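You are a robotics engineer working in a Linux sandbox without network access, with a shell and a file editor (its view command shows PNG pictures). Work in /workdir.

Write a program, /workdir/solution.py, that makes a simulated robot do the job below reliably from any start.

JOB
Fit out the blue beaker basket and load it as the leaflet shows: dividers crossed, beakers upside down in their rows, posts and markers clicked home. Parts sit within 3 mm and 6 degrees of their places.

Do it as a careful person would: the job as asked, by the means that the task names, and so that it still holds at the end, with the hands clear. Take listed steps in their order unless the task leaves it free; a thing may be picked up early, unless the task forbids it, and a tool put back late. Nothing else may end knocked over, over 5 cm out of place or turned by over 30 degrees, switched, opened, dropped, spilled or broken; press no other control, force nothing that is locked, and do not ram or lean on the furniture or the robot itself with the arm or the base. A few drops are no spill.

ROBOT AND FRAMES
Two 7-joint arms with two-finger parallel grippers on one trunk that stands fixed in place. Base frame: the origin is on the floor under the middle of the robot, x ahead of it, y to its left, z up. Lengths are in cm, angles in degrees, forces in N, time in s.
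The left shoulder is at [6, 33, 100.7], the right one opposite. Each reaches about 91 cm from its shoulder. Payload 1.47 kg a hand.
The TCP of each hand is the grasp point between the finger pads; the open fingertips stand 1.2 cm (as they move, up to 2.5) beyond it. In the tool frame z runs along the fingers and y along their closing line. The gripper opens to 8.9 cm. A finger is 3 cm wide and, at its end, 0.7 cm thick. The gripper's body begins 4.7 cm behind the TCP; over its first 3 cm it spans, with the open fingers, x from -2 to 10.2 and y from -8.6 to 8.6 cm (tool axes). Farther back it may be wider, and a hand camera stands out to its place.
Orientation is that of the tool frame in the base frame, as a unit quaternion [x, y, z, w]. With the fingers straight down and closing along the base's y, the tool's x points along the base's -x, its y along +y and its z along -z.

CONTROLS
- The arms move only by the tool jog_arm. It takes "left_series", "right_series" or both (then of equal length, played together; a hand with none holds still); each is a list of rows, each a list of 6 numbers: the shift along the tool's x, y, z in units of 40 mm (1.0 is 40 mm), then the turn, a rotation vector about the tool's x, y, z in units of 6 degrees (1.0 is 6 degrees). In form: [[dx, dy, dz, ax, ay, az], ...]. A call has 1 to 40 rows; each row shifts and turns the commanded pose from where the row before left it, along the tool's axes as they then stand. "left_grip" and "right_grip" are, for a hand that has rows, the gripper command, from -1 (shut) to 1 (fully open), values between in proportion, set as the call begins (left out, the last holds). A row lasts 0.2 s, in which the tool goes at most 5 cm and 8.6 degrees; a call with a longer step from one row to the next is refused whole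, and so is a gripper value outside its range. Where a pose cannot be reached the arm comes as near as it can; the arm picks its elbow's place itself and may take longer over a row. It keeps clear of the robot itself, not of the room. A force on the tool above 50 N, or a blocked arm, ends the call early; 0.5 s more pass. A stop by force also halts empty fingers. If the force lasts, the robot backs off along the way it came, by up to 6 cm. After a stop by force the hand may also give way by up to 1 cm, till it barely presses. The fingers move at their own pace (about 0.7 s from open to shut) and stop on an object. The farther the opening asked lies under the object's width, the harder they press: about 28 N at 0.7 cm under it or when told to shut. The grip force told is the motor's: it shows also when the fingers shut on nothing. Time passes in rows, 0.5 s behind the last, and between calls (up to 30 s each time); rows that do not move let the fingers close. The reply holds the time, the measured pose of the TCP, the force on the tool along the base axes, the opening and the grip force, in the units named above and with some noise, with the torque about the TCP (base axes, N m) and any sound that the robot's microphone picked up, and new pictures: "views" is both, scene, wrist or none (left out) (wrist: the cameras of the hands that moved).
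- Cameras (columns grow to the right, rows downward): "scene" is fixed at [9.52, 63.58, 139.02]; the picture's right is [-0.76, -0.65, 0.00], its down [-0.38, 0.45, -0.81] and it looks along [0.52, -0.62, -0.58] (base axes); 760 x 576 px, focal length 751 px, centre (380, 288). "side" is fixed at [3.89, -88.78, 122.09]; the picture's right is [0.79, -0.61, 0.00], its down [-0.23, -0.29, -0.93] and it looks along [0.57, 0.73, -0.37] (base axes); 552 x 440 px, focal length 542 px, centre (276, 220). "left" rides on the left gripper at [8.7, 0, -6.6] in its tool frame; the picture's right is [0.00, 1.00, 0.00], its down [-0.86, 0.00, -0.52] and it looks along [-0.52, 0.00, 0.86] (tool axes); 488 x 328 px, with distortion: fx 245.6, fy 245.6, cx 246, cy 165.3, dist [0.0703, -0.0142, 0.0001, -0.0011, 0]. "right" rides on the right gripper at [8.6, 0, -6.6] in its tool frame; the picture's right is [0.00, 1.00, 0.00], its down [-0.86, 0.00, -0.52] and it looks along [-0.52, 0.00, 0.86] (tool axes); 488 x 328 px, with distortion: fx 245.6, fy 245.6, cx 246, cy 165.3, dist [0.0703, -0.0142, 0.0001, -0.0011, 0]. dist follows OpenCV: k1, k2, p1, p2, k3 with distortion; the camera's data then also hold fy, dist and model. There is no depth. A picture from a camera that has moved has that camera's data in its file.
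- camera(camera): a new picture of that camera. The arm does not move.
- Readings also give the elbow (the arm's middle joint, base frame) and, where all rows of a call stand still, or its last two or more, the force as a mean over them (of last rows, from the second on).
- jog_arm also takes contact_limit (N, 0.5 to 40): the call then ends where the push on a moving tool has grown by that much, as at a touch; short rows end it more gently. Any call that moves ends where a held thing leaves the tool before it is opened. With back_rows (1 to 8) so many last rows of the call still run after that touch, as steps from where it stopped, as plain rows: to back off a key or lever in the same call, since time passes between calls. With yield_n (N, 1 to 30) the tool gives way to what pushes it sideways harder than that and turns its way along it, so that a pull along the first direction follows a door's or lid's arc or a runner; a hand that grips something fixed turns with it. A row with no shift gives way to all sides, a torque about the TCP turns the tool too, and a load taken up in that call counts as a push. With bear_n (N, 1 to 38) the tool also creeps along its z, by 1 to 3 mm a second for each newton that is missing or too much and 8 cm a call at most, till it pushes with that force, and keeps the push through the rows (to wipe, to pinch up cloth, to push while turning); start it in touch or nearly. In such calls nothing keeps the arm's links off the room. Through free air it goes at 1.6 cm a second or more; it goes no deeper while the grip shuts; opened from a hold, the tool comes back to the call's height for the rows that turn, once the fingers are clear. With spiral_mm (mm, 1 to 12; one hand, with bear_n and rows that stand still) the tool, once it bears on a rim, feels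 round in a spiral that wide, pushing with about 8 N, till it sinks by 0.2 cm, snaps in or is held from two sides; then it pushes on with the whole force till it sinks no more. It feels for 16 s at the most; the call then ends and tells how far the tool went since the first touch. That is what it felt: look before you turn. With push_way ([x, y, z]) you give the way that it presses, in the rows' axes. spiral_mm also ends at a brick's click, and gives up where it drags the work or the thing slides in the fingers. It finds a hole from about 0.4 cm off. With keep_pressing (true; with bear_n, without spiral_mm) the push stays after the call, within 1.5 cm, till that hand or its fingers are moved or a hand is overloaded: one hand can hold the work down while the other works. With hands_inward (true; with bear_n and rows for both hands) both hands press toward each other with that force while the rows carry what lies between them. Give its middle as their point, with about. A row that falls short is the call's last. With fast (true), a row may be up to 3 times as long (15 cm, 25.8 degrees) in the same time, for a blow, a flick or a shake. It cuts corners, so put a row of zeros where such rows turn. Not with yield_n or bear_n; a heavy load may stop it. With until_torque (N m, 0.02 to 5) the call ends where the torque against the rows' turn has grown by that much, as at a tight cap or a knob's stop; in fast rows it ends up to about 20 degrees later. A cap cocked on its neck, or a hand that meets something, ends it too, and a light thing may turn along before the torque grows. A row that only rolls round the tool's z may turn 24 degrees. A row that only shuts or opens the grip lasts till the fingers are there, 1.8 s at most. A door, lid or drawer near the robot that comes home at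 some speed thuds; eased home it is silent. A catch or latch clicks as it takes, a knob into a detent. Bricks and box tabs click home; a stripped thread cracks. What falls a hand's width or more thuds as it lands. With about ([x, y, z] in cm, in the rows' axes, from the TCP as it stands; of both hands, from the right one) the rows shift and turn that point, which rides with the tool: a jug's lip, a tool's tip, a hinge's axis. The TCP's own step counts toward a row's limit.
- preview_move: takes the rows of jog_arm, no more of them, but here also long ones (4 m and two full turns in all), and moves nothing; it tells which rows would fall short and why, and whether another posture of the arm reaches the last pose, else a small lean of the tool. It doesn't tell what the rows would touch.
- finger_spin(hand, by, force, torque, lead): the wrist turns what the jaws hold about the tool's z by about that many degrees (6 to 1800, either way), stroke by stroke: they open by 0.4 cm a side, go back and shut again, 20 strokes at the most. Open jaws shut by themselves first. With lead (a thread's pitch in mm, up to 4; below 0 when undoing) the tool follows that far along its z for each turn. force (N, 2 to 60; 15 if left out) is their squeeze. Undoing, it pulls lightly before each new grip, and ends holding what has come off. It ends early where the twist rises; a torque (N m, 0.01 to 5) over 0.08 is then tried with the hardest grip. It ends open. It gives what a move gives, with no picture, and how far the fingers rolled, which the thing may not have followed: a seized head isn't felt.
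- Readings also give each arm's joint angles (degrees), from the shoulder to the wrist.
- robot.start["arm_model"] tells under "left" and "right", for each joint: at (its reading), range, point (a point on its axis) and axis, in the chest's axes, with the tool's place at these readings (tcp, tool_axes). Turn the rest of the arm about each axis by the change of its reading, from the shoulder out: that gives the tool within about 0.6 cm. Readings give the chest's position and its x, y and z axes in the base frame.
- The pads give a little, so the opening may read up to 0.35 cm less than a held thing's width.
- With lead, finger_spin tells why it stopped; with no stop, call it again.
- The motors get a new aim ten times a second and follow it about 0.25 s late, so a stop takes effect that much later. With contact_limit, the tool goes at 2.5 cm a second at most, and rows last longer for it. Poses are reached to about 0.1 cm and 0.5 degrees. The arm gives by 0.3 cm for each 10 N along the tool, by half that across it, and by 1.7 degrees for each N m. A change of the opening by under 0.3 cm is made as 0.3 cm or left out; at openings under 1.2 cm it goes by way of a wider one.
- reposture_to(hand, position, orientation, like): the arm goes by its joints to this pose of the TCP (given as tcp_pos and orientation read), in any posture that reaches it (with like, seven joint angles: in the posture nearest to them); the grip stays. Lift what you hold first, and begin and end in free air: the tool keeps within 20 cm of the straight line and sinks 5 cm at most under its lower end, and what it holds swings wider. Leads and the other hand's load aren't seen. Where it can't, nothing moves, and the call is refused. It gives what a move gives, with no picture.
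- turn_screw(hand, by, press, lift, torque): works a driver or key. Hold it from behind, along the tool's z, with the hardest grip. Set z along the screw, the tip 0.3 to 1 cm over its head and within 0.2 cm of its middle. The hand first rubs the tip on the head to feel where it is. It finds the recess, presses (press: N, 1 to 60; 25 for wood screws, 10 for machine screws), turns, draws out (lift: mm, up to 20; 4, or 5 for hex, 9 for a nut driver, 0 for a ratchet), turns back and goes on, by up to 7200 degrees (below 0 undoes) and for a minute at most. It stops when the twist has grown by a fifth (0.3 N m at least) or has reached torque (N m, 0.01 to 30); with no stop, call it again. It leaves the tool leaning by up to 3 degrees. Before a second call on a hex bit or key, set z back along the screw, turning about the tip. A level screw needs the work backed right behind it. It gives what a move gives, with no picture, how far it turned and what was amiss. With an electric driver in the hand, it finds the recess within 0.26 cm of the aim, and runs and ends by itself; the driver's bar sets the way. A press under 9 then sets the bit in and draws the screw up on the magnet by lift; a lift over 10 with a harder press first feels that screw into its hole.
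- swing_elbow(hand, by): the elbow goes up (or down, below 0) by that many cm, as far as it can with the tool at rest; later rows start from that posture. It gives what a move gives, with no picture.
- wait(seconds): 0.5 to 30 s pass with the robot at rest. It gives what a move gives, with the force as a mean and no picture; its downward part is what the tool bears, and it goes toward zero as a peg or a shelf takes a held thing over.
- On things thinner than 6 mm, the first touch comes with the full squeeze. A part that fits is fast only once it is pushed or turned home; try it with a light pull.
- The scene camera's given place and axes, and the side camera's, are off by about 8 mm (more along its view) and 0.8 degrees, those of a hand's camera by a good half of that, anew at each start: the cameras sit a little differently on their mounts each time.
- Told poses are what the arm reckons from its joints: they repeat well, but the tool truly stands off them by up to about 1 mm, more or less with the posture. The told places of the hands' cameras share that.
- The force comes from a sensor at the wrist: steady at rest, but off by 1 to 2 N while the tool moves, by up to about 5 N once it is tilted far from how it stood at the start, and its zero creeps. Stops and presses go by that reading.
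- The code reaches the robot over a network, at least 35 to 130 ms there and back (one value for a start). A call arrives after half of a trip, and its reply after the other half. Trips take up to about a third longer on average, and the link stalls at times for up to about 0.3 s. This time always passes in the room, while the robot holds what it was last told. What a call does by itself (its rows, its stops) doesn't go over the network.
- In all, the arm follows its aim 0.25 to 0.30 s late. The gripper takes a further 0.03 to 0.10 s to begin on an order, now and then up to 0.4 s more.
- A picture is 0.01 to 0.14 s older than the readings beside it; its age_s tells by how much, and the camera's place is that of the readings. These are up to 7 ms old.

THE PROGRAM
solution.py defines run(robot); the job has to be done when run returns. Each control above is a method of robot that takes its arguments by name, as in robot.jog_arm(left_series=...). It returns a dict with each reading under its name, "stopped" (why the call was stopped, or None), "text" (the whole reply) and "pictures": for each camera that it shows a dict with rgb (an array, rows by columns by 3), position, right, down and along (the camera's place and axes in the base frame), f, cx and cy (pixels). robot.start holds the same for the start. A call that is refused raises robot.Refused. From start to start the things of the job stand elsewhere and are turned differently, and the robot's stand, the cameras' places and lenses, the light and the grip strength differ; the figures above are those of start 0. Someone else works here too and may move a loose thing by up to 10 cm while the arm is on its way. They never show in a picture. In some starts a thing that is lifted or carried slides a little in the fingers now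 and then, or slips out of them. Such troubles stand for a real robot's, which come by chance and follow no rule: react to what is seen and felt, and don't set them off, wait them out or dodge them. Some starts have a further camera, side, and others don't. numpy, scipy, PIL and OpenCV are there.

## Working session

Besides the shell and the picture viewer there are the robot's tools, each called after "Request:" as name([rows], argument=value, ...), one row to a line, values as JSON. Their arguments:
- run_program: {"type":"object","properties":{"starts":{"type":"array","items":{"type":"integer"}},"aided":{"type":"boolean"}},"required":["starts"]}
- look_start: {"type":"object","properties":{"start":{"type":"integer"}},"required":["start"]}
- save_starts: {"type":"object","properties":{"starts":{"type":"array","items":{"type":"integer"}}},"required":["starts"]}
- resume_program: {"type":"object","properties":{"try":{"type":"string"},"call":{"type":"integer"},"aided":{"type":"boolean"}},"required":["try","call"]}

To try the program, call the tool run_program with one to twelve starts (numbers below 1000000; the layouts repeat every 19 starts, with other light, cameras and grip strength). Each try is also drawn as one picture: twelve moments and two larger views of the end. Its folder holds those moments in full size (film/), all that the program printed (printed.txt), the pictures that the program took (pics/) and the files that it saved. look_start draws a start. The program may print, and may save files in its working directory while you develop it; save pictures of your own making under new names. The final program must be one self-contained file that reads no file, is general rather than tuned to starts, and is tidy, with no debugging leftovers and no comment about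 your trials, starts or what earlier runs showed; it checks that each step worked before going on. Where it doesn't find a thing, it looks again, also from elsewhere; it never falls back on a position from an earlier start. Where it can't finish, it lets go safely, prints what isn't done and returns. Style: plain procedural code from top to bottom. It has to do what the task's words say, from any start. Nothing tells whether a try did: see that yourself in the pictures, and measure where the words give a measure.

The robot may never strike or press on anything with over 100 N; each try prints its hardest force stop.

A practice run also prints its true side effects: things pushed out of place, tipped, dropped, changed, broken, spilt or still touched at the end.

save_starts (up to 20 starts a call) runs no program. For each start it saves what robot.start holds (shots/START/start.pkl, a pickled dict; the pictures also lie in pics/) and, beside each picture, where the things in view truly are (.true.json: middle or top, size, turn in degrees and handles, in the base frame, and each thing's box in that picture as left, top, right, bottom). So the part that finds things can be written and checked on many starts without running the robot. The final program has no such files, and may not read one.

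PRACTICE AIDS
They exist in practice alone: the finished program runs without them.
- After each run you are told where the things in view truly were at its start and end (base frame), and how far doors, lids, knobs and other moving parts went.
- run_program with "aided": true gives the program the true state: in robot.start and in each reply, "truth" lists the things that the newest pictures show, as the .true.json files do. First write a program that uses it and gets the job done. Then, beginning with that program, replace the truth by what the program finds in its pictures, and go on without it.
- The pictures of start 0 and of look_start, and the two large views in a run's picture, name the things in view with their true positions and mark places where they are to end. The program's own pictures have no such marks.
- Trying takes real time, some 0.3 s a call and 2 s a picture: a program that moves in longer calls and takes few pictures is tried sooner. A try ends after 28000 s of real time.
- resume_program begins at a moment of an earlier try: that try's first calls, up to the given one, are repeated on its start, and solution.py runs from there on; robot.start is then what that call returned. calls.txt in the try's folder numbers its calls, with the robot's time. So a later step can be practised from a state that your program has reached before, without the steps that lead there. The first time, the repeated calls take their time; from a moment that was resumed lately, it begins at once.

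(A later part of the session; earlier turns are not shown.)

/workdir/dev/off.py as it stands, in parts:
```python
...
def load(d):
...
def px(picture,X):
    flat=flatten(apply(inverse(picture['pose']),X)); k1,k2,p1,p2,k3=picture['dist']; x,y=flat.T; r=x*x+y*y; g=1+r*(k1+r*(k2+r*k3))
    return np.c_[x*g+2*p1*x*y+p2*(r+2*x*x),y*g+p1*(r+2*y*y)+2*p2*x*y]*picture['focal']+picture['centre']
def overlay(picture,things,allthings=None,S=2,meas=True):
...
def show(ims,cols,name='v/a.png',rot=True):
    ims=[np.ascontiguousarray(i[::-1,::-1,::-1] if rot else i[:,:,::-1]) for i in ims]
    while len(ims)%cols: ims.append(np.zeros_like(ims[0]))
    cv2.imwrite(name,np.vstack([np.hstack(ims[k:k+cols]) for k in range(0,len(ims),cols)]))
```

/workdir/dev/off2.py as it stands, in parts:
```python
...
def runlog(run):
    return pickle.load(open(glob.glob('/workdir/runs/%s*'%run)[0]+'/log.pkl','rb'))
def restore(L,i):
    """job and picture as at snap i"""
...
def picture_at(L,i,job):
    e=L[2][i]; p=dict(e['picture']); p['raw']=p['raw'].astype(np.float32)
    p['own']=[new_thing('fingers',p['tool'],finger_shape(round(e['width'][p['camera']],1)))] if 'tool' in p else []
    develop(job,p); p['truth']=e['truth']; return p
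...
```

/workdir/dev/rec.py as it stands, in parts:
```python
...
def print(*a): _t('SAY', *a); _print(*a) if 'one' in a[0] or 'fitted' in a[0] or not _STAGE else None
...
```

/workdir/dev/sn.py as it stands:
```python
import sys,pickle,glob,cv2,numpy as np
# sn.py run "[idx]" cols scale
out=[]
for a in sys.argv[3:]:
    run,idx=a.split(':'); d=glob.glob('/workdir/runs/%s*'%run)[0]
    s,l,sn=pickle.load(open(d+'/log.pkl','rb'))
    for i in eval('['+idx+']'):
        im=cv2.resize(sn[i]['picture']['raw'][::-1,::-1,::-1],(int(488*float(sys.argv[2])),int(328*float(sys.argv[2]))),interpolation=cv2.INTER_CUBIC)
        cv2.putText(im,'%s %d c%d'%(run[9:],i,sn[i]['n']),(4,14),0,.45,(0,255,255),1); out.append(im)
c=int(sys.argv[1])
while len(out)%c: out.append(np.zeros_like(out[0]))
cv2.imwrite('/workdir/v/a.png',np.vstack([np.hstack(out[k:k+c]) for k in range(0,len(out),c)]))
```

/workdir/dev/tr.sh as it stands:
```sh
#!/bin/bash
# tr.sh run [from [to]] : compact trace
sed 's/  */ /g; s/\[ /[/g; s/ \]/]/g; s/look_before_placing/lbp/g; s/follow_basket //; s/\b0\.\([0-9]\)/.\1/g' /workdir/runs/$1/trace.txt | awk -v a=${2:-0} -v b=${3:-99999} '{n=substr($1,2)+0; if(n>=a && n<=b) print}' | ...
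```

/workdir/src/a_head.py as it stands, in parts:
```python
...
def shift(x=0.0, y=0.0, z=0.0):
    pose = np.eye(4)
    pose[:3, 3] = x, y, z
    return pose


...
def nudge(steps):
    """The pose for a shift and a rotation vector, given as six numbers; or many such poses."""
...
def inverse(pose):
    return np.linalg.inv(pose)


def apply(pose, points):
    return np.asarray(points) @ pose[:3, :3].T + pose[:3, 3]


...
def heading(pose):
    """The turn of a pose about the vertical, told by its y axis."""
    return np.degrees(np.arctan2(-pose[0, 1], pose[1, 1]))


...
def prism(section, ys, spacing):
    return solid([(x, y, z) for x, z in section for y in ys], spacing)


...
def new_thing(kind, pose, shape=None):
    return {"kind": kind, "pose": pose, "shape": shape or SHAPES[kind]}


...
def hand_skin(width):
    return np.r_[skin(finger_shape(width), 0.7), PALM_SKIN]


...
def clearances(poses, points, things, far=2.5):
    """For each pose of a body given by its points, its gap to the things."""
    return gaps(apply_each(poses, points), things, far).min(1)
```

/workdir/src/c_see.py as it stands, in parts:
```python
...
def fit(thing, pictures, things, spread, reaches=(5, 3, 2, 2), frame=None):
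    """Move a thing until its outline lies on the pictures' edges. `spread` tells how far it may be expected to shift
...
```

```bash
cd /workdir; dev/tr.sh 015_start74 | grep -v "known\|  pic " | head -150
```

```text
[26 45s] pics survey [0, 1, 2, 3, 4, 5]
[26 45s] calibrate [62.1 -4.94 73.98] .05 mismatch 1.3
[43 69s] pics survey [6, 7, 8, 9, 10]
[43 69s] upright red beaker 3 [57. 32.1 74.4] [76.1 15.7 74.4] [66.6 24. 74.4]
[43 69s] upright white beaker 3 [66.3 32.5 74.4] [57.6 15.1 74.5] [75.5 32.8 74.4]
[43 69s] upright steel beaker 3 [66.9 15.4 74.4] [57.4 23.6 74.4] [75.8 24.3 74.4]
[43 69s] upright post 4 [47.7 21.9 74.6] [47.7 26.1 74.6] [47.6 30.4 74.6] [47.6 34.6 74.6]
[43 69s] upright yellow divider 2 [59.2 -40.9 74.6] [51.2 -40.9 74.7]
[43 69s] upright white divider 2 [55.2 -40.8 74.7] [47.2 -40.9 74.6]
[43 69s] upright orange marker 1 [43.7 15.1 74.5]
[43 69s] upright green marker 1 [81.3 3.3 74.]
[43 69s] fit settle orange marker q .94 [-.1 .06 -.12 -1.06 4.25 -.8] 
[43 69s] settled [43.59 15.15 75.43] [-.35 .02 .93] 
[43 69s] FORGET survey orange marker [43.7 15.1 75.6]
[43 69s] fit settle green marker q .94 [.01 .01 -0. 0. 0. -.29] 
[43 69s] settled [81.26 3.33 75.1] [0. 0. 1.] 
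[43 69s] WORK white divider 1
[43 69s] TAKE white divider right tilt 0->0 yaw -90->-90 w .3 cost 1.1(.0) from [55.2 -40.8 77.4] to [66.1 -4.9 74.5]
[50 96s] pic 11 right take
[50 96s] fit take white divider q .92 [.03 -.15 0. 0. 0. -.09] T [0. -.08 .07] tilt 0/0
[52 101s] grip r .3 25.3
[58 108s] pic 12 right lbp
[58 108s] fit basket q .87 [-.02 .02 0. 0. 0. -.05] T [-.07 .08 -.02] tilt 0/0
[61 109s] pic 13 left lbp
[61 109s] fit measure_in_hand white divider q .91 [-.12 -.01 -.02 -.15 -.16 -.16] T [.01 .06 .03] tilt 0/1
[62 111s] glide lead r 4 err [.06 .05 .03] F [-.1 .1 -.1] w .3
[63 112s] glide lead r 4 err [.05 .04 -.04] F [-.2 .1 -.3] w .3
[64 114s] glide lead r 4 err [.09 -.02 .03] F [0. -1.7 -.2] w .3
[65 116s] glide lead r 4 err [.05 .07 .02] F [-.1 .9 -.1] w .3
[66 118s] glide lead r 7 err [.07 .08 -.05] F [-.1 .2 -.4] w .3
[67 121s] glide lead r 5 STOP err [.07 .05 .58] F [.1 -.2 .8] w .3
[67 121s] SEAT True off [.06 .15 .08] F [.1 -.2 .8] []
[69 123s] done put None
[69 123s] WORK white divider 1
[69 123s] TAKE white divider right tilt 0->0 yaw -90->-90 w .3 cost 1.1(.0) from [47.2 -40.9 77.3] to [58.1 -4.9 74.5]
[76 130s] pic 14 right take
[76 130s] fit take white divider q .91 [-.06 -.09 0. 0. 0. .15] T [.03 -.05 .03] tilt 0/0
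[78 135s] grip r .3 25.4
[84 142s] pic 15 right lbp
[84 142s] fit basket q .85 [.06 .2 0. 0. 0. .15] T [-.01 .07 -.02] tilt 0/0
[87 143s] pic 16 left lbp
[87 143s] fit measure_in_hand white divider q .73 [-.14 .01 .06 -.14 .04 -.2] T [.04 .12 .04] tilt 0/0
[88 145s] glide lead r 4 err [-.07 .08 .04] F [-.4 0. -.1] w .3
[89 146s] glide lead r 4 err [-.03 .06 .04] F [-.1 0. 0.] w .3
[90 148s] glide lead r 4 err [-.05 .15 .11] F [-.6 1.9 .3] w .3
[91 150s] glide lead r 4 err [-.05 .07 .03] F [.7 -2. .2] w .3
[92 154s] glide lead r 7 err [-.06 .15 .11] F [-.6 -.2 -.3] w .3
[93 156s] glide lead r 5 STOP err [-.07 .12 .63] F [-.1 0. .6] w .3
[93 156s] SEAT True off [-.07 .03 .13] F [-.1 0. .6] []
[95 159s] done put None
[95 159s] WORK yellow divider 1
[95 159s] TAKE yellow divider right tilt 0->0 yaw -90->0 w .3 cost .5(.0) from [59.2 -40.9 77.3] to [62.2 -8.7 74.5]
[96 159s] ! preview_move {'left hand would fall short': 'row 3, 4, 5, 6, 7, 8, 9 (row 3: the arm would meet the other arm; short by 1.3 cm and 12.0 degrees; another posture of the arm reaches the last
[97 159s] ! preview_move {'left hand would fall short': 'row 5, 6, 7, 8, 9 (row 5: the arm would meet the other arm; short by .8 cm and 22.0 degrees; another posture of the arm reaches the last pose)'
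[98 159s] ! preview_move {'left hand would fall short': 'row 5, 6, 7, 8, 9, 10 (row 5: the arm would meet the other arm; short by .7 cm and 18.0 degrees; another posture of the arm reaches the last po
[99 159s] ! preview_move {'left hand would fall short': 'row 3, 4, 5, 6, 7, 8, 9 (row 3: the arm would meet the other arm; short by 1.3 cm and 12.0 degrees; another posture of the arm reaches the last
[100 159s] ! preview_move {'left hand would fall short': 'row 5, 6, 7, 8, 9 (row 5: the arm would meet the other arm; short by .8 cm and 22.0 degrees; another posture of the arm reaches the last pose)
[101 159s] ! preview_move {'left hand would fall short': 'row 5, 6, 7, 8, 9, 10 (row 5: the arm would meet the other arm; short by .7 cm and 18.0 degrees; another posture of the arm reaches the last p
[101 159s] travel <genexpr> left no clear way within reach [50.96 7.92 103.25]
[102 159s] ! preview_move {'left hand would fall short': 'row 5, 6, 7, 8, 9, 10 (row 5: the arm would meet the other arm; short by 1.2 cm and 24.0 degrees; another posture of the arm reaches the last 
[103 159s] ! preview_move {'left hand would fall short': 'row 5, 6, 7, 8, 9, 10 (row 5: the arm would meet the other arm; short by 1.2 cm and 23.0 degrees; another posture of the arm reaches the last 
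[104 159s] ! preview_move {'left hand would fall short': 'row 5, 6, 7, 8, 9, 10 (row 5: the arm would meet the other arm; short by 1.0 cm and 20.0 degrees; another posture of the arm reaches the last 
[105 159s] ! preview_move {'left hand would fall short': 'row 5, 6, 7, 8, 9, 10 (row 5: the arm would meet the other arm; short by 1.2 cm and 24.0 degrees; another posture of the arm reaches the last 
[106 159s] ! preview_move {'left hand would fall short': 'row 5, 6, 7, 8, 9, 10 (row 5: the arm would meet the other arm; short by 1.2 cm and 23.0 degrees; another posture of the arm reaches the last 
[107 159s] ! preview_move {'left hand would fall short': 'row 5, 6, 7, 8, 9, 10 (row 5: the arm would meet the other arm; short by 1.0 cm and 20.0 degrees; another posture of the arm reaches the last 
[107 159s] travel <genexpr> left no clear way within reach [54.62 10.38 103.25]
[108 159s] ! preview_move {'left hand would fall short': 'row 3, 4, 5, 6, 7, 8, 9 (row 3: the arm would meet the other arm; short by 2.3 cm and 19.0 degrees; another posture of the arm reaches the las
[109 159s] ! preview_move {'left hand would fall short': 'row 3, 4, 5, 6, 7, 8, 9 (row 3: the arm would meet the other arm; short by 2.1 cm and 18.0 degrees; another posture of the arm reaches the las
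[110 159s] ! preview_move {'left hand would fall short': 'row 3, 4, 5, 6, 7, 8, 9 (row 3: the arm would meet the other arm; short by 2.0 cm and 17.0 degrees; another posture of the arm reaches the las
[111 159s] ! preview_move {'left hand would fall short': 'row 3, 4, 5, 6, 7, 8, 9 (row 3: the arm would meet the other arm; short by 2.3 cm and 19.0 degrees; another posture of the arm reaches the las
[112 159s] ! preview_move {'left hand would fall short': 'row 3, 4, 5, 6, 7, 8, 9 (row 3: the arm would meet the other arm; short by 2.1 cm and 18.0 degrees; another posture of the arm reaches the las
[113 159s] ! preview_move {'left hand would fall short': 'row 3, 4, 5, 6, 7, 8, 9 (row 3: the arm would meet the other arm; short by 2.0 cm and 17.0 degrees; another posture of the arm reaches the las
[113 159s] travel <genexpr> left no clear way within reach [48.64 10.69 99.98]
[114 159s] ! preview_move {'left hand would fall short': 'row 3, 4, 5, 6, 7, 8, 9 (row 3: the arm would meet the other arm; short by 2.6 cm and 26.0 degrees; another posture of the arm reaches the las
[115 159s] ! preview_move {'left hand would fall short': 'row 3, 4, 5, 6, 7, 8, 9 (row 3: the arm would meet the other arm; short by 2.5 cm and 25.0 degrees; another posture of the arm reaches the las
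[116 159s] ! preview_move {'left hand would fall short': 'row 4, 5, 6, 7, 8, 9 (row 4: the arm would meet the other arm; short by 1.2 cm and 33.0 degrees; another posture of the arm reaches the last p
[117 159s] ! preview_move {'left hand would fall short': 'row 3, 4, 5, 6, 7, 8, 9 (row 3: the arm would meet the other arm; short by 2.6 cm and 26.0 degrees; another posture of the arm reaches the las
[118 159s] ! preview_move {'left hand would fall short': 'row 3, 4, 5, 6, 7, 8, 9 (row 3: the arm would meet the other arm; short by 2.5 cm and 25.0 degrees; another posture of the arm reaches the las
[119 159s] ! preview_move {'left hand would fall short': 'row 4, 5, 6, 7, 8, 9 (row 4: the arm would meet the other arm; short by 1.2 cm and 33.0 degrees; another posture of the arm reaches the last p
[119 159s] travel <genexpr> left no clear way within reach [53.67 4.76 99.33]
[120 159s] ! preview_move {'left hand would fall short': 'row 3, 4, 5, 6, 7, 8, 9, 10 (row 3: the arm would meet the other arm; short by .6 cm and 5.0 degrees; another posture of the arm reaches the l
[121 159s] ! preview_move {'left hand would fall short': 'row 4, 5, 6, 7, 8, 9, 10 (row 4: the arm would meet the other arm; short by 2.2 cm and 39.0 degrees; another posture of the arm reaches the la
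[122 159s] ! preview_move {'left hand would fall short': 'row 5, 6, 7, 8, 9, 10 (row 5: the arm would meet the other arm; short by 1.4 cm and 23.0 degrees; another posture of the arm reaches the last 
[123 159s] ! preview_move {'left hand would fall short': 'row 3, 4, 5, 6, 7, 8, 9, 10 (row 3: the arm would meet the other arm; short by .6 cm and 5.0 degrees; another posture of the arm reaches the l
[124 159s] ! preview_move {'left hand would fall short': 'row 4, 5, 6, 7, 8, 9, 10 (row 4: the arm would meet the other arm; short by 2.2 cm and 39.0 degrees; another posture of the arm reaches the la
[125 159s] ! preview_move {'left hand would fall short': 'row 5, 6, 7, 8, 9, 10 (row 5: the arm would meet the other arm; short by 1.4 cm and 23.0 degrees; another posture of the arm reaches the last 
[125 159s] travel <genexpr> left no clear way within reach [53.09 13.66 99.98]
[126 159s] ! preview_move {'left hand would fall short': 'row 2, 3, 4, 5, 6, 7, 8, 9 (row 2: the arm would meet the other arm; short by 1.1 cm and 16.0 degrees; another posture of the arm reaches the 
[135 181s] pic 17 right take
[135 181s] fit take yellow divider q .90 [-.13 .11 0. 0. 0. -.13] T [.05 .15 .05] tilt 0/0
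[137 186s] grip r .3 25.1
[143 194s] pic 18 right lbp
[143 194s] fit basket q .88 [-.11 .02 0. 0. 0. .13] T [-.02 -.01 -.02] tilt 0/0
[146 196s] pic 19 left lbp
[146 196s] fit measure_in_hand yellow divider q .87 [.03 .01 .03 -.11 -.45 .14] T [-.04 .02 .07] tilt 0/1
[147 201s] glide lead r 7 err [.04 -.04 -.21] F [-.2 -.3 -.3] w .3
[148 203s] glide lead r 5 STOP err [.04 -.05 .61] F [0. 0. .2] w .3
[148 203s] SEAT True off [.07 -.03 .12] F [0. 0. .2] []
[150 206s] done put None
[150 206s] WORK yellow divider 1
[150 206s] TAKE yellow divider right tilt 0->0 yaw -90->0 w .3 cost .6(.0) from [51.2 -40.9 77.4] to [62. -.7 74.5]
[157 213s] pic 20 right take
[157 213s] fit take yellow divider q .90 [-.07 .11 0. 0. 0. -.15] T [.01 .15 .06] tilt 0/0
[159 218s] grip r .3 25.0
[163 221s] ! jog_arm {'stopped': 'the held thing left the tool'}
[163 221s] glide <genexpr> r STOP err [-10.52 -38.64 .12] F [-.3 -.7 .1] w .0
[163 221s] travel carry right ng left the tool; the commanded pose is now the measured one [62.03 -.7 85.12]
[163 221s] TROUBLE put lost
[163 221s] SAY yellow divider: lost
[165 224s] FORGET recover yellow divider [51.5 -39.3 85.4]
[183 258s] pics look_again [21, 22, 23, 24]
[183 258s] fit basket q .81 [.08 -.02 0. 0. 0. .06] T [-.03 -.02 -.02] tilt 0/0
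[183 258s] fit basket q .81 [0. 0. 0. 0. 0. -0.] T [-.03 -.02 -.02] tilt 0/0
[194 280s] pics look_around [25, 26, 27]
[194 280s] upright yellow divider 1 [51. -40.8 74.7]
[194 280s] fallen orange marker pics [25, 26, 27, 21, 22, 23, 24] near [43.7 15.1 75.6] 22
[194 280s] .88 [43.6 15.1 75.3] [.34 -.02 -.94] 
[194 280s] .88 [43.6 15.1 75.3] [.38 -.05 -.92] 
[194 280s] .88 [43.6 15.1 75.3] [.36 -.03 -.93] 
[215 319s] pics look_around [28, 29, 30, 31]
[215 319s] fallen orange marker pics [28, 29, 30, 31, 22, 23, 24] near [43.6 15.1 75.3] 4.2
[215 319s] .88 [43.6 15.2 75.3] [.36 -.02 -.93] 
[215 319s] .88 [43.6 15.2 75.3] [.35 -.03 -.94] 
[215 319s] .88 [43.6 15.2 75.3] [.36 -.03 -.93] 
[215 319s] fit settle orange marker q .87 [-.03 .01 .11 -.53 3.7 -1.94] 
[215 319s] settled [43.58 15.18 75.4] [-.36 .02 .93] 
[215 319s] WORK yellow divider 2
[215 319s] TAKE yellow divider right tilt 0->0 yaw -90->0 w .3 cost .6(.0) from [51. -40.8 77.4] to [62.1 -.7 74.5]
[223 338s] pic 32 right take
[223 338s] fit take yellow divider q .92 [-0. .16 0. 0. 0. -.05] T [.06 .22 .08] tilt 0/0
[225 343s] grip r .3 24.7
[231 351s] pic 33 right lbp
[231 351s] fit basket q .88 [0. .02 0. 0. 0. .04] T [-.03 0. -.02] tilt 0/0
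[234 352s] pic 34 left lbp
[234 352s] fit measure_in_hand yellow divider q .83 [.04 .01 0. -.03 -.48 .22] T [-.11 -.01 .08] tilt 0/0
[235 357s] glide lead r 7 STOP err [.01 -.13 .67] F [-1.2 -.5 -4.5] w .3
[235 357s] SEAT False off [-.05 -.14 1.47] F [-1.2 -.5 -4.5] []
[240 361s] pic 35 right lbp
[240 361s] fit basket q .82 [.16 -.14 0. 0. 0. -.44] T [-.07 .06 -.02] tilt 0/0
[243 362s] pic 36 left lbp
[243 362s] fit measure_in_hand yellow divider q .85 [-.07 -0. .04 .07 -4.2 -.1] T [-.07 .07 .05] tilt 5/4
[244 367s] glide lead r 7 err [-0. -.08 -.1] F [.3 .3 .8] w .3
[245 369s] glide lead r 5 STOP err [-.04 -.06 .57] F [-.5 0. 1.] w .3
[245 369s] SEAT True off [-.07 -.07 .07] F [-.5 0. 1.] []
[247 372s] done put None
[247 372s] WORK red beaker 1
[247 372s] TAKE red beaker left tilt 25->25 yaw 170->150 w 5.0 cost 1.3(.0) from [76.1 15.8 79.1] to [70.3 -12.9 74.5]
[254 387s] pic 37 left take
[254 387s] fit take red beaker q .87 [-.17 -.09 0. 0. 0. 0.] T [-.04 0. -.08] tilt 180/180
[256 392s] grip l 4.88 28.6
```

View /workdir/runs/015_start74/film.png

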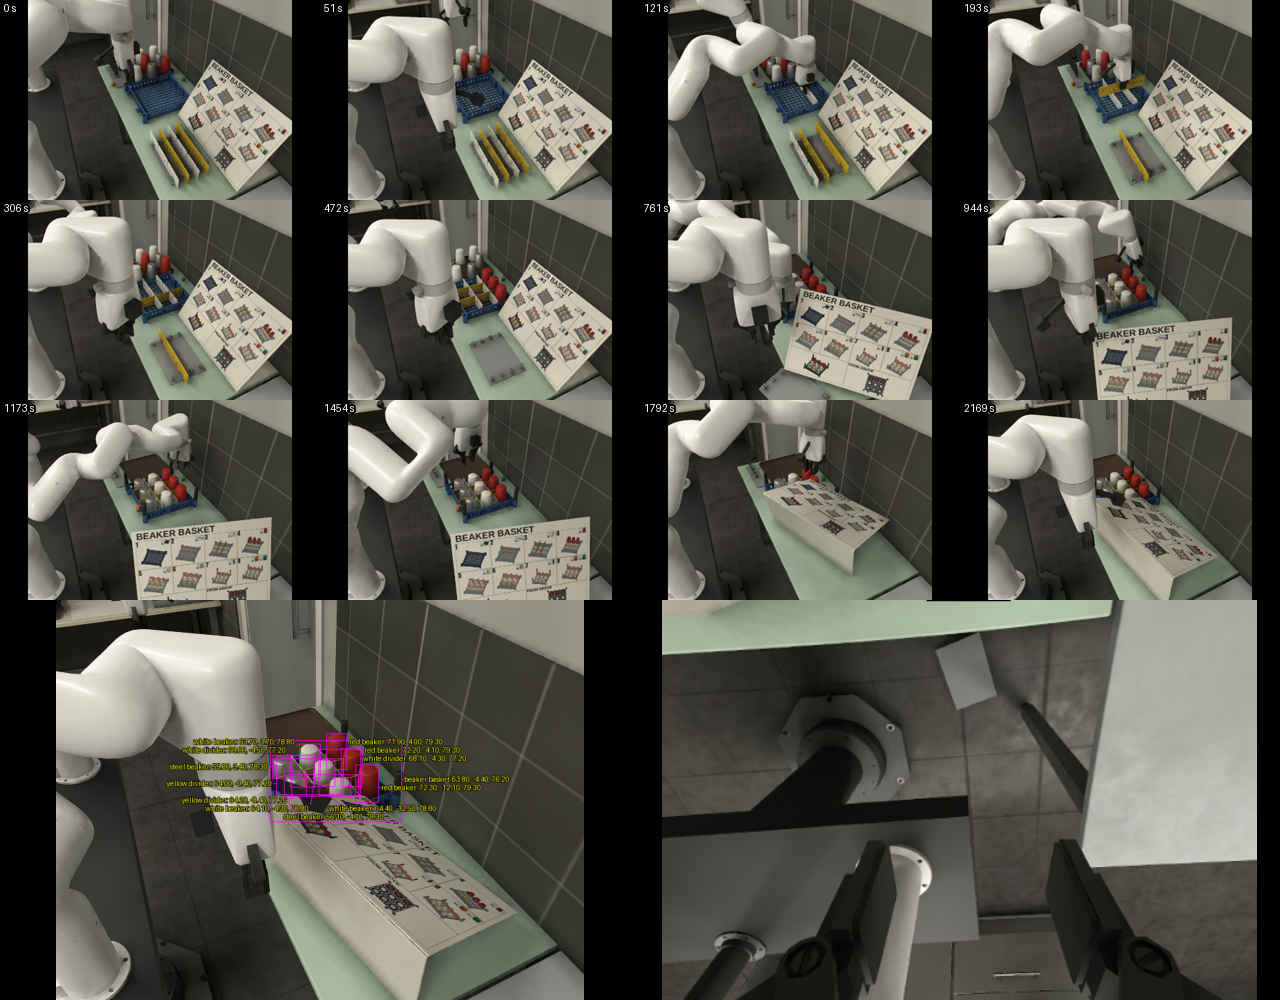

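```bash
cd /workdir; dev/tr.sh 015_start74 | grep "TAKE\|SAY\|  *! jog\|! repo\|TROUBLE\|FORGET\|travel\|NO VIEW" | awk '{n=substr($1,2)+0; if(n>400) print}' | cut -c1-190 | head -50; ls runs/015_start74 runs/015_start74/film
```

```text
[404 622s] TAKE steel beaker left tilt 10->9 yaw 130->130 w 4.9 cost 1.8(.9) from [75.8 24.3 78.2] to [54.3 3.2 74.5]
[422 649s] TAKE post right tilt 25->24 yaw 20->-50 w 1.9 cost 2.8(.3) from [47.7 21.5 79.1] to [75.5 -18.1 76.]
[441 688s] ! jog_arm {'heard': 'snap'}
[444 692s] TAKE post left tilt 15->15 yaw 100->130 w 1.9 cost .8(.0) from [47.7 26.1 79.1] to [75.6 8.3 76.]
[463 725s] ! jog_arm {'heard': 'snap'}
[466 729s] TAKE post left tilt 0->0 yaw 120->70 w 1.9 cost .5(.0) from [47.6 30.4 79.1] to [49.1 -18. 76.]
[489 763s] ! jog_arm {'heard': 'snap'}
[492 766s] TAKE post left tilt 0->0 yaw 120->90 w 1.9 cost .3(.0) from [47.6 34.6 79.1] to [49.3 8.4 76.]
[508 793s] ! jog_arm {'heard': 'snap'}
[511 797s] TAKE orange marker right tilt 11->10 yaw -11->180 w 2.0 cost 1.9(.5) from [43.6 15.2 75.4] to [48.4 -11.8 77.]
[531 841s] ! jog_arm {'heard': 'snap'}
[534 845s] SAY green marker: out of reach
[534 845s] FORGET recover green marker [81.3 3.3 75.1]
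[563 909s] NO VIEW left (array([81.28, 3.31, 73.98]), 36, 135, 0)
[568 930s] ! jog_arm {'heard': 'thud, thud'}
[577 945s] NO VIEW left (array([81.25, 3.32, 73.98]), np.float64(18.115850142886174), 70, -15)
[578 945s] NO VIEW left (array([81.25, 3.32, 73.98]), np.float64(18.115850142886174), 160, 0)
[579 945s] SAY green marker: out of reach
[579 945s] FORGET recover green marker [81.2 3.4 75.1]
[612 1033s] NO VIEW left (array([81.24, 3.36, 73.98]), 36, 155, 0)
[626 1068s] NO VIEW left (array([81.25, 3.29, 73.98]), np.float64(18.12831271418173), 70, -15)
[627 1068s] NO VIEW left (array([81.25, 3.29, 73.98]), np.float64(18.12831271418173), 160, 0)
[628 1068s] SAY green marker: out of reach
[628 1068s] FORGET recover green marker [81.3 3.4 75.1]
[660 1149s] NO VIEW left (array([81.27, 3.36, 73.98]), 36, 115, 0)
[675 1189s] NO VIEW left (array([81.31, 3.34, 73.98]), np.float64(18.06202372103901), 70, -15)
[676 1189s] NO VIEW left (array([81.31, 3.34, 73.98]), np.float64(18.06202372103901), 160, 0)
[677 1189s] SAY green marker: out of reach
[677 1189s] FORGET recover green marker [81.3 3.4 75.]
[690 1215s] travel <genexpr> right no clear way within reach [64.3 .03 99.61]
[716 1273s] NO VIEW left (array([81.25, 3.39, 73.98]), 36, 135, 0)
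[731 1313s] NO VIEW left (array([81.31, 3.33, 73.98]), np.float64(17.956857914277208), 70, -15)
[732 1313s] NO VIEW left (array([81.31, 3.33, 73.98]), np.float64(17.956857914277208), 160, 0)
[733 1313s] SAY green marker: out of reach
[733 1313s] FORGET recover green marker [81.2 3.3 75.]
[765 1395s] NO VIEW left (array([81.25, 3.35, 73.98]), 36, 155, 0)
[779 1431s] NO VIEW left (array([81.25, 3.32, 73.98]), np.float64(18.125498742276818), 70, -15)
[780 1431s] NO VIEW left (array([81.25, 3.32, 73.98]), np.float64(18.125498742276818), 160, 0)
[781 1431s] SAY green marker: out of reach
[781 1431s] FORGET recover green marker [81.2 3.3 75.1]
[794 1456s] travel <genexpr> right no clear way within reach [65.86 -1.03 99.61]
[800 1456s] travel <genexpr> right no clear way within reach [64.72 -.18 99.61]
[806 1456s] travel <genexpr> right no clear way within reach [66.75 -2.13 99.61]
[812 1470s] ! reposture_to {'stopped': 'the force on the tool passed its limit at 58 N (the readings are from after the stop)', 'stopped (right hand)': 'the force on the tool passed its limi
[833 1514s] NO VIEW left (array([81.23, 3.34, 73.98]), 36, 115, 0)
[847 1549s] NO VIEW left (array([81.26, 3.32, 73.98]), np.float64(18.104366652080458), 70, -15)
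[848 1549s] NO VIEW left (array([81.26, 3.32, 73.98]), np.float64(18.104366652080458), 160, 0)
[849 1549s] SAY green marker: out of reach
[849 1549s] FORGET recover green marker [81.3 3.4 75.1]
[862 1576s] travel <genexpr> right no clear way within reach [64.3 .03 99.61]
runs/015_start74:
calls.txt
film
film.png
jobs.pkl
log.pkl
pics
printed.txt
solution.py
trace.txt

runs/015_start74/film:
00_0s.png
01_51s.png
02_121s.png
03_193s.png
04_306s.png
05_472s.png
06_761s.png
07_944s.png
08_1173s.png
09_1454s.png
10_1792s.png
11_2169s.png
```

```bash
cd /workdir; dev/tr.sh 015_start74 420 466 | cut -c1-230; python - <<'E'
import pickle,numpy as np
np.set_printoptions(suppress=True,linewidth=200,precision=1)
s,l,sn=pickle.load(open('runs/015_start74/log.pkl','rb'))
for i in range(421,452):
    n,k,r=l[i]
    if n=='jog_arm' or n=='reposture_to':
        h='right' if 'right_series' in k or k.get('hand')=='right' else 'left'
        print(i+1,n,h[0],len(k.get(h+'_series',[])),round(r['clock']),np.array(r[h+'_tcp_pos']),'elbow',np.array(r[h+'_elbow']),'J',np.array(r[h+'_joint angles']).round(0),np.array(r[h+'_ft_force']))
for k,p,*_ in sn[60]['things']:
    if k in('leaflet','table'): print(k,p[:3,3],p[:2,0])
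E
```

```text
[422 649s] pic 63 left finish
[422 649s] fit basket q .59 [-.04 -.04 0. 0. 0. -.23] T [-.01 .02 -.02] tilt 0/0
[422 649s] fit finish steel beaker q .79 [-.01 .02 0. 0. 0. 0.] T [-0. .06 -.02] tilt 180/180
[422 649s] done put None
[422 649s] WORK post 1
[422 649s] TAKE post right tilt 25->24 yaw 20->-50 w 1.9 cost 2.8(.3) from [47.7 21.5 79.1] to [75.5 -18.1 76.]
[427 664s] glide <genexpr> r err [-.41 -.02 -.1] F [-.5 -.8 -.3] w 3.15
[428 664s] pic 64 right take
[428 664s] fit take post q .84 [.05 .58 0. 0. 0. 0.] 
[430 670s] grip r 1.89 28.5
[436 679s] pic 65 right lbp
[436 679s] fit basket q .45 [.07 .02 0. 0. 0. .12] T [.05 .04 -.02] tilt 0/0
[436 679s] rim .45
[436 679s] fit measure_in_hand post q .67 [-.03 .01 .08 .07 .47 .01] 
[437 683s] glide lead r 10 err [-.16 -.14 .04] F [.1 -1. -.7] w 1.89
[438 684s] glide click_home r err [-.11 -.11 .33] F [-1.7 -1.4 3.7] w 1.89
[439 686s] glide click_home r err [-.09 -.07 .77] F [-4.5 -2.1 8.8] w 1.89
[440 687s] glide click_home r err [-.07 -.02 1.2] F [-5. -2.5 13.1] w 1.89
[441 688s] ! jog_arm {'heard': 'snap'}
[441 688s] glide click_home r err [-.04 -.06 1.54] F [-7.8 -3.5 17.9] w 1.89
[441 688s] SEAT True off [.03 -.1 .05] F [-7.8 -3.5 17.9] ['snap']
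[444 692s] done put None
[444 692s] WORK post 1
[444 692s] TAKE post left tilt 15->15 yaw 100->130 w 1.9 cost .8(.0) from [47.7 26.1 79.1] to [75.6 8.3 76.]
[447 699s] glide <genexpr> r err [-.41 .05 -.11] F [-.2 -.9 -1.] w 3.15
[451 704s] pic 66 left take
[451 704s] fit take post q .79 [.04 .06 0. 0. 0. 0.] 
[453 709s] grip l 1.89 28.4
[458 716s] pic 67 left lbp
[458 716s] fit basket q .52 [-.13 -.02 0. 0. 0. -.27] T [-.08 .13 -.02] tilt 0/0
[458 716s] fit measure_in_hand post q .73 [-.01 .01 .07 -0. .61 -0.] 
[459 720s] glide lead l 10 err [-.01 .01 -.15] F [.5 -.4 -.1] w 1.89
[460 721s] glide click_home l err [-.02 .01 .29] F [-.3 .2 4.4] w 1.89
[461 722s] glide click_home l err [.03 .01 .73] F [-2.3 1. 9.8] w 1.89
[462 724s] glide click_home l err [.06 -.02 1.2] F [-6.1 2. 14.6] w 1.89
[463 725s] ! jog_arm {'heard': 'snap'}
[463 725s] glide click_home l err [.13 -.02 1.53] F [-6.9 2.3 18.7] w 1.89
[463 725s] SEAT True off [.2 -.06 .03] F [-6.9 2.3 18.7] ['snap']
[466 729s] done put None
[466 729s] WORK post 1
[466 729s] TAKE post left tilt 0->0 yaw 120->70 w 1.9 cost .5(.0) from [47.6 30.4 79.1] to [49.1 -18. 76.]
424 jog_arm l 24 656 [ 32.8  47.  104.7] elbow [ -5.2  27.7 127.8] J [-26. -35.  -1. 135.  -0.  80. -20.] [ 0.   0.5 -0.2]
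425 jog_arm r 1 657 [ 33.  -47.2 104.6] elbow [ -6.6 -31.3 127.6] J [-12. -35. -11. 135.  -7.  80. -14.] [-0.5 -1.1 -0.9]
427 jog_arm r 32 664 [46.2 21.1 88.5] elbow [ 21.3 -19.2 122.2] J [  36.   34.   26.   93.  -45.   42. -115.] [-0.5 -0.8 -0.3]
429 jog_arm r 17 668 [46.7 21.6 82. ] elbow [ 22.9 -17.2 119.5] J [  38.   41.   22.   92.  -50.   37. -110.] [-0.6 -0.7 -0.2]
430 jog_arm r 1 670 [46.7 21.6 82. ] elbow [ 22.9 -17.2 119.5] J [  38.   41.   22.   92.  -50.   37. -110.] [-0.6 -0.6 -0.2]
431 jog_arm r 6 671 [46.7 21.6 85.1] elbow [ 22.3 -18.  120.6] J [  37.   39.   24.   92.  -48.   40. -112.] [-0.6 -0.5 -0.4]
433 jog_arm r 3 673 [46.7 21.6 93. ] elbow [ 20.7 -19.7 122.9] J [  35.   33.   28.   89.  -41.   48. -119.] [-0.7 -0.8 -0.4]
434 jog_arm r 16 677 [ 74.5 -17.3  93.1] elbow [ 28.8 -26.  118.5] J [ 15.  43.   8.  66. -32.  66. -97.] [-0.2 -1.5 -0.8]
435 jog_arm r 2 679 [ 74.7 -17.4  87.6] elbow [ 29.7 -25.9 117.3] J [ 15.  46.   7.  70. -34.  60. -94.] [-0.2 -1.4 -0.6]
437 jog_arm r 16 683 [ 74.7 -17.4  83.7] elbow [ 30.5 -25.7 116. ] J [ 15.  49.   6.  71. -35.  56. -92.] [ 0.1 -1.  -0.7]
438 jog_arm r 4 684 [ 74.8 -17.3  83.5] elbow [ 30.5 -25.7 115.9] J [ 15.  49.   6.  71. -35.  56. -92.] [-1.7 -1.4  3.7]
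439 jog_arm r 4 686 [ 74.8 -17.3  83.5] elbow [ 30.6 -25.7 115.8] J [ 15.  49.   6.  70. -35.  56. -92.] [-4.5 -2.1  8.8]
440 jog_arm r 4 687 [ 74.8 -17.2  83.5] elbow [ 30.6 -25.5 115.8] J [ 16.  49.   6.  70. -35.  56. -91.] [-5.  -2.5 13.1]
441 jog_arm r 4 688 [ 74.8 -17.3  83.4] elbow [ 30.6 -25.6 115.8] J [ 16.  50.   6.  70. -35.  56. -91.] [-7.8 -3.5 17.9]
442 jog_arm r 4 690 [ 74.7 -17.3  83.4] elbow [ 30.4 -25.6 116.1] J [ 16.  49.   6.  72. -36.  55. -91.] [ 2.3 -1.  -1.4]
443 jog_arm r 1 691 [ 74.7 -17.4  83.5] elbow [ 30.4 -25.6 116.1] J [ 16.  49.   6.  72. -36.  55. -91.] [-0.3 -1.4 -0.6]
444 jog_arm r 4 692 [ 74.6 -17.3  88. ] elbow [ 29.5 -25.9 117.6] J [ 16.  45.   6.  70. -34.  59. -93.] [-0.5 -1.4 -0.8]
446 jog_arm r 2 694 [ 74.6 -17.3  91.3] elbow [ 28.9 -26.  118.3] J [ 16.  44.   7.  68. -33.  63. -96.] [ 0.  -1.  -0.5]
447 jog_arm r 24 699 [ 32.6 -47.  104.6] elbow [ -7.4 -31.7 127.3] J [ -10.  -37.  -13.  135.   -8.   80. -100.] [-0.2 -0.9 -1. ]
448 jog_arm l 1 700 [ 32.8  47.  104.7] elbow [ -5.2  27.7 127.8] J [-26. -35.  -1. 135.  -1.  80. -19.] [ 0.1  0.2 -0.1]
450 jog_arm l 16 704 [47.5 26.5 88.6] elbow [  8.8  33.  130.3] J [  7.  -5.  -4. 138.  20.  45. -91.] [-0.2  0.2 -0.2]
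452 jog_arm l 17 708 [47.6 26.6 82.2] elbow [ 13.1  32.4 129.6] J [  8.   4.  -4. 141.  26.  35. -97.] [ 0.   0.3 -0.4]
table [40.3 39.  74. ] [ 1. -0.]
leaflet [ 65.3 -20.8  74. ] [ 1. -0.]
```

```bash
cd /workdir; python dev/sn.py 3 0.9 015_start74:57,62,63,65,67,69; dev/tr.sh 015_start74 247 422 | grep "TAKE\|STOP\|!" | grep -v "lead l 3" | cut -c1-150
```

```text
[247 372s] TAKE red beaker left tilt 25->25 yaw 170->150 w 5.0 cost 1.3(.0) from [76.1 15.8 79.1] to [70.3 -12.9 74.5]
[271 414s] TAKE red beaker left tilt 15->15 yaw 180->160 w 5.0 cost .6(.0) from [66.6 24. 79.1] to [70.4 -4.9 74.5]
[288 440s] TAKE red beaker left tilt 5->5 yaw -170->160 w 5.0 cost .5(.0) from [57. 32.1 79.1] to [70.4 3.1 74.5]
[305 466s] TAKE white beaker right tilt 5->5 yaw -120->-140 w 5.0 cost .9(.0) from [57.6 15.1 78.7] to [62.4 -12.9 74.5]
[321 497s] glide lead r 3 STOP err [.09 .05 .78] F [-.3 -.3 -.2] w 4.88
[323 500s] glide lead r 3 STOP err [.01 0. .8] F [-.6 -.5 0.] w 4.88
[326 503s] TAKE white beaker left tilt 0->0 yaw 180->150 w 5.0 cost .8(.0) from [66.3 32.5 78.6] to [62.3 -4.8 74.5]
[350 541s] TAKE white beaker left tilt 5->5 yaw 120->140 w 5.0 cost .9(.0) from [75.5 32.8 78.6] to [62.4 3.2 74.5]
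[368 569s] TAKE steel beaker left tilt 5->4 yaw 160->130 w 4.9 cost 1.6(.9) from [66.9 15.5 78.2] to [54.3 -12.9 74.5]
[386 595s] TAKE steel beaker left tilt 5->4 yaw 160->130 w 4.9 cost 1.6(.9) from [57.4 23.6 78.2] to [54.3 -4.9 74.5]
[404 622s] TAKE steel beaker left tilt 10->9 yaw 130->130 w 4.9 cost 1.8(.9) from [75.8 24.3 78.2] to [54.3 3.2 74.5]
[422 649s] TAKE post right tilt 25->24 yaw 20->-50 w 1.9 cost 2.8(.3) from [47.7 21.5 79.1] to [75.5 -18.1 76.]
```

View /workdir/v/a.png

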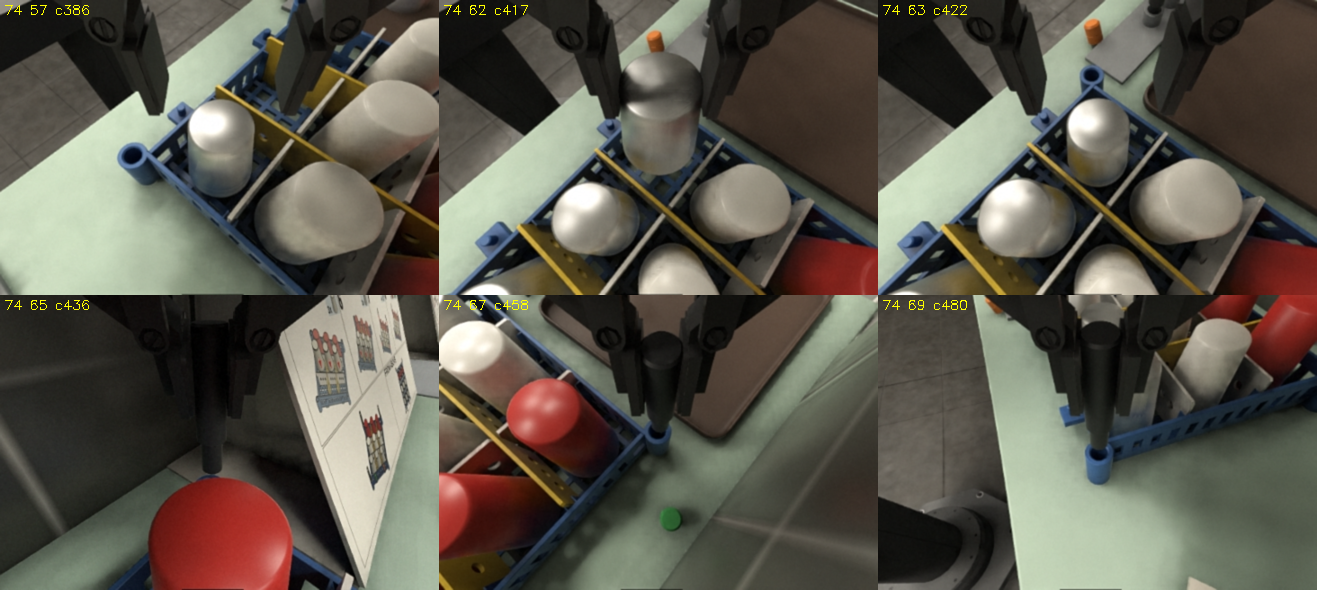

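```bash
cd /workdir; cat > dev/u14.py <<'E'
exec(open('dev/off2.py').read())
L=runlog('015_start74'); ims=[]
for i in (9,10,65,27):
    job,p=restore(L,max(i,11)); p=picture_at(L,i,job)
    t=[t for t in job['things'] if t['kind']=='leaflet']
    ims.append(overlay(p,t,job['things'],1))
show([cv2.resize(i,None,fx=1.4,fy=1.4) for i in ims],2)
job,p=restore(L,65); s,l,sn=L
t=[t for t in job['things'] if t['kind']=='leaflet']
def T(r,h='right'):
    pose=shift(*r[h+'_tcp_pos']); pose[:3,:3]=Rotation.from_quat(r[h+'_orientation']).as_matrix(); return pose
for c in (434,435,437,443,444,446,447):
    pose=T(l[c-2][2]) if 'right_tcp_pos' in l[c-2][2] else T(l[c-3][2]); P=[pose]
    for row in l[c-1][1]['right_series']:
        pose=pose@nudge(np.array(row)*(4,4,4,6,6,6)); P.append(pose)
    print(c,clearances(P,hand_skin(3.2),t,5).round(1))
E
python dev/u14.py
```

```text
434 [5 5 5 5 5 5 5 5 5 5 5 5 5 5 5 2 0]
435 [0 0 0]
437 [0 0 0 0 0 0 0 0 0 0 0 0 0 0 0 0 0]
443 [0 0]
444 [0 0 0 0 0]
446 [0 0 0]
447 [0 1 0 2 4 5 5 5 5 5 5 5 5 5 5 5 5 5 5 5 5 5 5 5 5]
```

View /workdir/v/a.png

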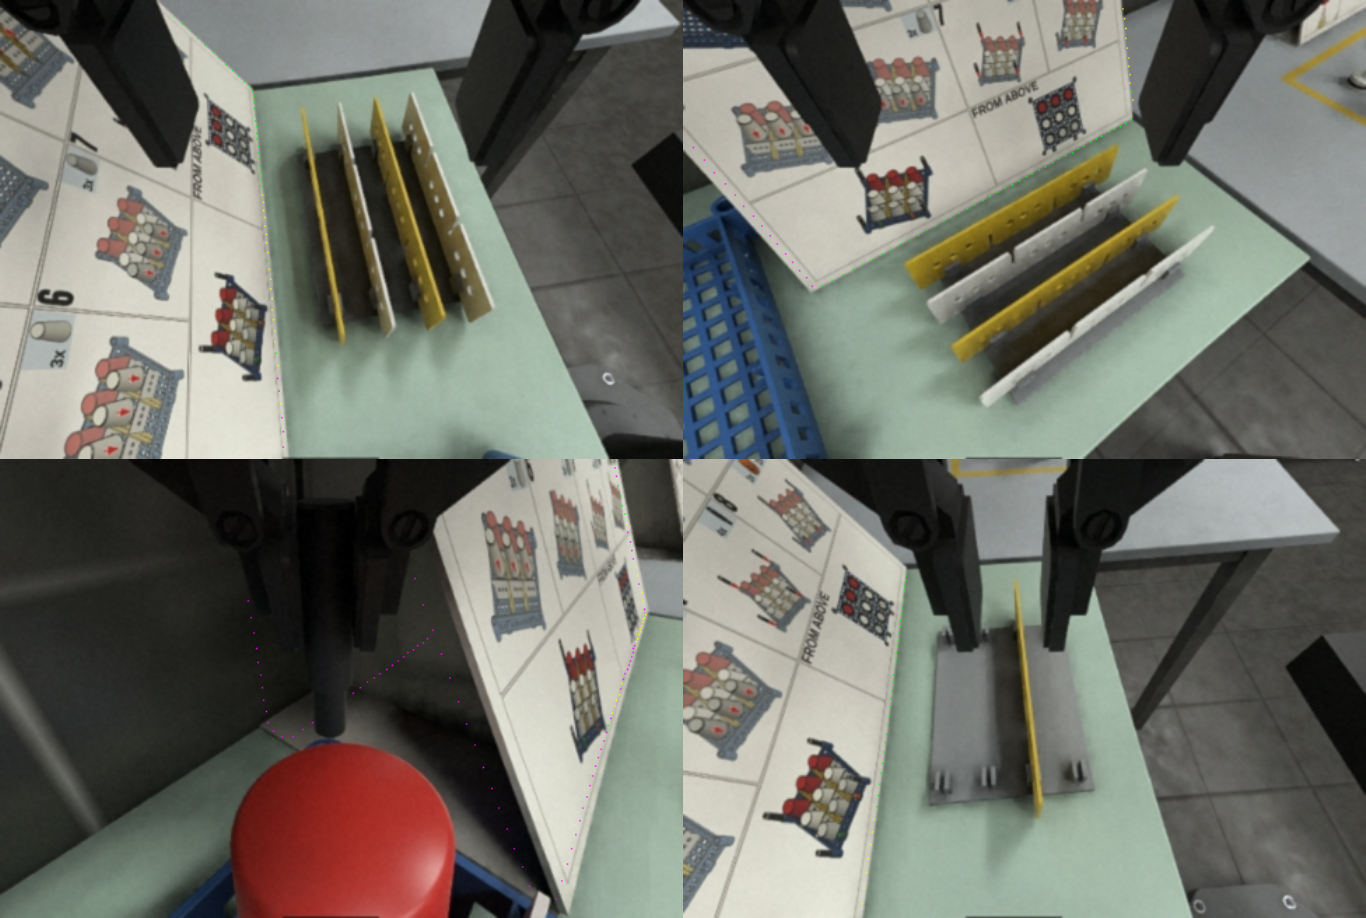

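```bash
cd /workdir; cat > dev/u15.py <<'E'
exec(open('dev/off2.py').read())
for d in sorted(glob.glob('runs/01[45]_*'))+sorted(glob.glob('runs/010_*')):
    run=d[5:]; L=runlog(run); job,p=restore(L,11)
    pics=[picture_at(L,i,job) for i in range(11)]
    t=[t for t in job['things'] if t['kind']=='leaflet'][0]; B=job['basket']; out=[]
    best=[]
    for w in (42.4,42.8,43.2,43.6):
      for top in ((15.2,26.2),):
        page=new_thing('leaflet',t['pose']@shift(0,(w-42.4)),[prism(((0,0),top,(top[0]+.1,top[1]),(0.1,0)),(0,-w),1.0)])
        q=fit(page,pics,[B],(2,2,0,0,0,2),(5,3,2,2)); best.append((q,w,page['pose']))
    q,w,P=max(best,key=lambda b:b[0])
    print(run,int(run[9:])%19,'old',apply(inverse(B['pose']),t['pose'][:3,3])[:2],'%.1f'%heading(t['pose']),[round(b[0],2) for b in best],'new',apply(inverse(B['pose']),P[:3,3])[:2],'%.1f'%heading(P))
E
python dev/u15.py
```

```text
014_start14 14 old [  3.02 -15.8 ] -0.3 [0.66, 0.63, 0.52, 0.5] new [  3.03 -15.8 ] -0.4
014_start18 18 old [  4.01 -16.51] 0.1 [0.58, 0.54, 0.54, 0.52] new [  4.06 -16.54] -0.2
014_start2 2 old [  2.91 -15.65] -0.1 [0.55, 0.55, 0.47, 0.46] new [  2.68 -15.58] 0.5
014_start3 3 old [  3.08 -15.83] -0.2 [0.63, 0.61, 0.51, 0.49] new [  3.12 -15.84] -0.3
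014_start7 7 old [  1.81 -16.28] 1.3 [0.72, 0.68, 0.58, 0.55] new [  1.82 -16.29] 1.3
014_start9 9 old [  2.84 -15.73] 0.2 [0.69, 0.65, 0.57, 0.54] new [  2.84 -15.73] 0.2
015_start4 4 old [  2.93 -15.8 ] 0.3 [0.61, 0.6, 0.51, 0.49] new [  2.94 -15.8 ] 0.3
015_start66 9 old [  2.87 -15.83] 0.4 [0.53, 0.51, 0.44, 0.4] new [  2.87 -15.84] 0.4
015_start68 11 old [  2.86 -15.74] 0.1 [0.64, 0.61, 0.54, 0.54] new [  2.83 -15.73] 0.2
015_start74 17 old [  3.15 -15.81] -0.4 [0.69, 0.64, 0.57, 0.58] new [  3.16 -15.82] -0.4
015_start75 18 old [  3.74 -16.42] 0.1 [0.49, 0.51, 0.46, 0.39] new [  3.44 -16.26] 0.9
015_start8 8 old [  3.   -15.81] -0.1 [0.73, 0.69, 0.6, 0.57] new [  3.01 -15.82] -0.1
010_start19 0 old [  2.93 -15.74] 0.1 [0.62, 0.59, 0.51, 0.53] new [  2.93 -15.74] 0.1
010_start30 11 old [  3.04 -15.85] -0.2 [0.74, 0.71, 0.57, 0.57] new [  3.04 -15.85] -0.2
010_start35 16 old [  2.59 -15.73] -0.2 [0.52, 0.51, 0.46, 0.47] new [  2.54 -15.72] -0.2
010_start37 18 old [  4.04 -16.49] 0.0 [0.56, 0.53, 0.49, 0.48] new [  4.03 -16.49] 0.1
```

```bash
cd /workdir; cat > dev/u14.py <<'E'
exec(open('dev/off2.py').read())
L=runlog('015_start74'); ims=[]
job,p=restore(L,11); t=[t for t in job['things'] if t['kind']=='leaflet'][0]
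for i in (0,1,3,4,5,10,12,18,65):
    j,_=restore(L,max(i,11)); p=picture_at(L,i,j); S=2
    im=cv2.resize((255*(np.clip(p['rgb'],0,255)/255)**.7).astype(np.uint8),None,fx=S,fy=S,interpolation=cv2.INTER_CUBIC)
    s=np.linspace(0,1,30)[:,None]
    for a,b,c in (((0,0,0),(15.2,0,26.2),(255,0,0)),((.8,0,0),(16,0,26.2),(0,0,255)),((0,0,0),(0,-42.4,0),(255,0,0)),((18.5,0,0),(18.5,0,26.2),(0,255,0)),((0,0,0),(18.5,0,0),(0,255,0))):
        X=apply(t['pose'],np.array(a)+s*(np.array(b)-a)); ok=apply(inverse(p['pose']),X)[:,2]>3
        for u,v in (px(p,X[ok])+.5)*S-.5: cv2.circle(im,(int(round(u)),int(round(v))),1,c,-1)
    u,v=(S*px(p,apply(t['pose'],[(5,0,6)]))[0]).astype(int); u=np.clip(u,220,488*S-220); v=np.clip(v,170,328*S-170)
    im=im[v-170:v+170,u-220:u+220][::-1,::-1].copy(); cv2.putText(im,str(i),(4,14),0,.5,(255,255,0),1); ims.append(im[::-1,::-1])
show(ims,3)
E
python dev/u14.py
```

```text
(no output)
```

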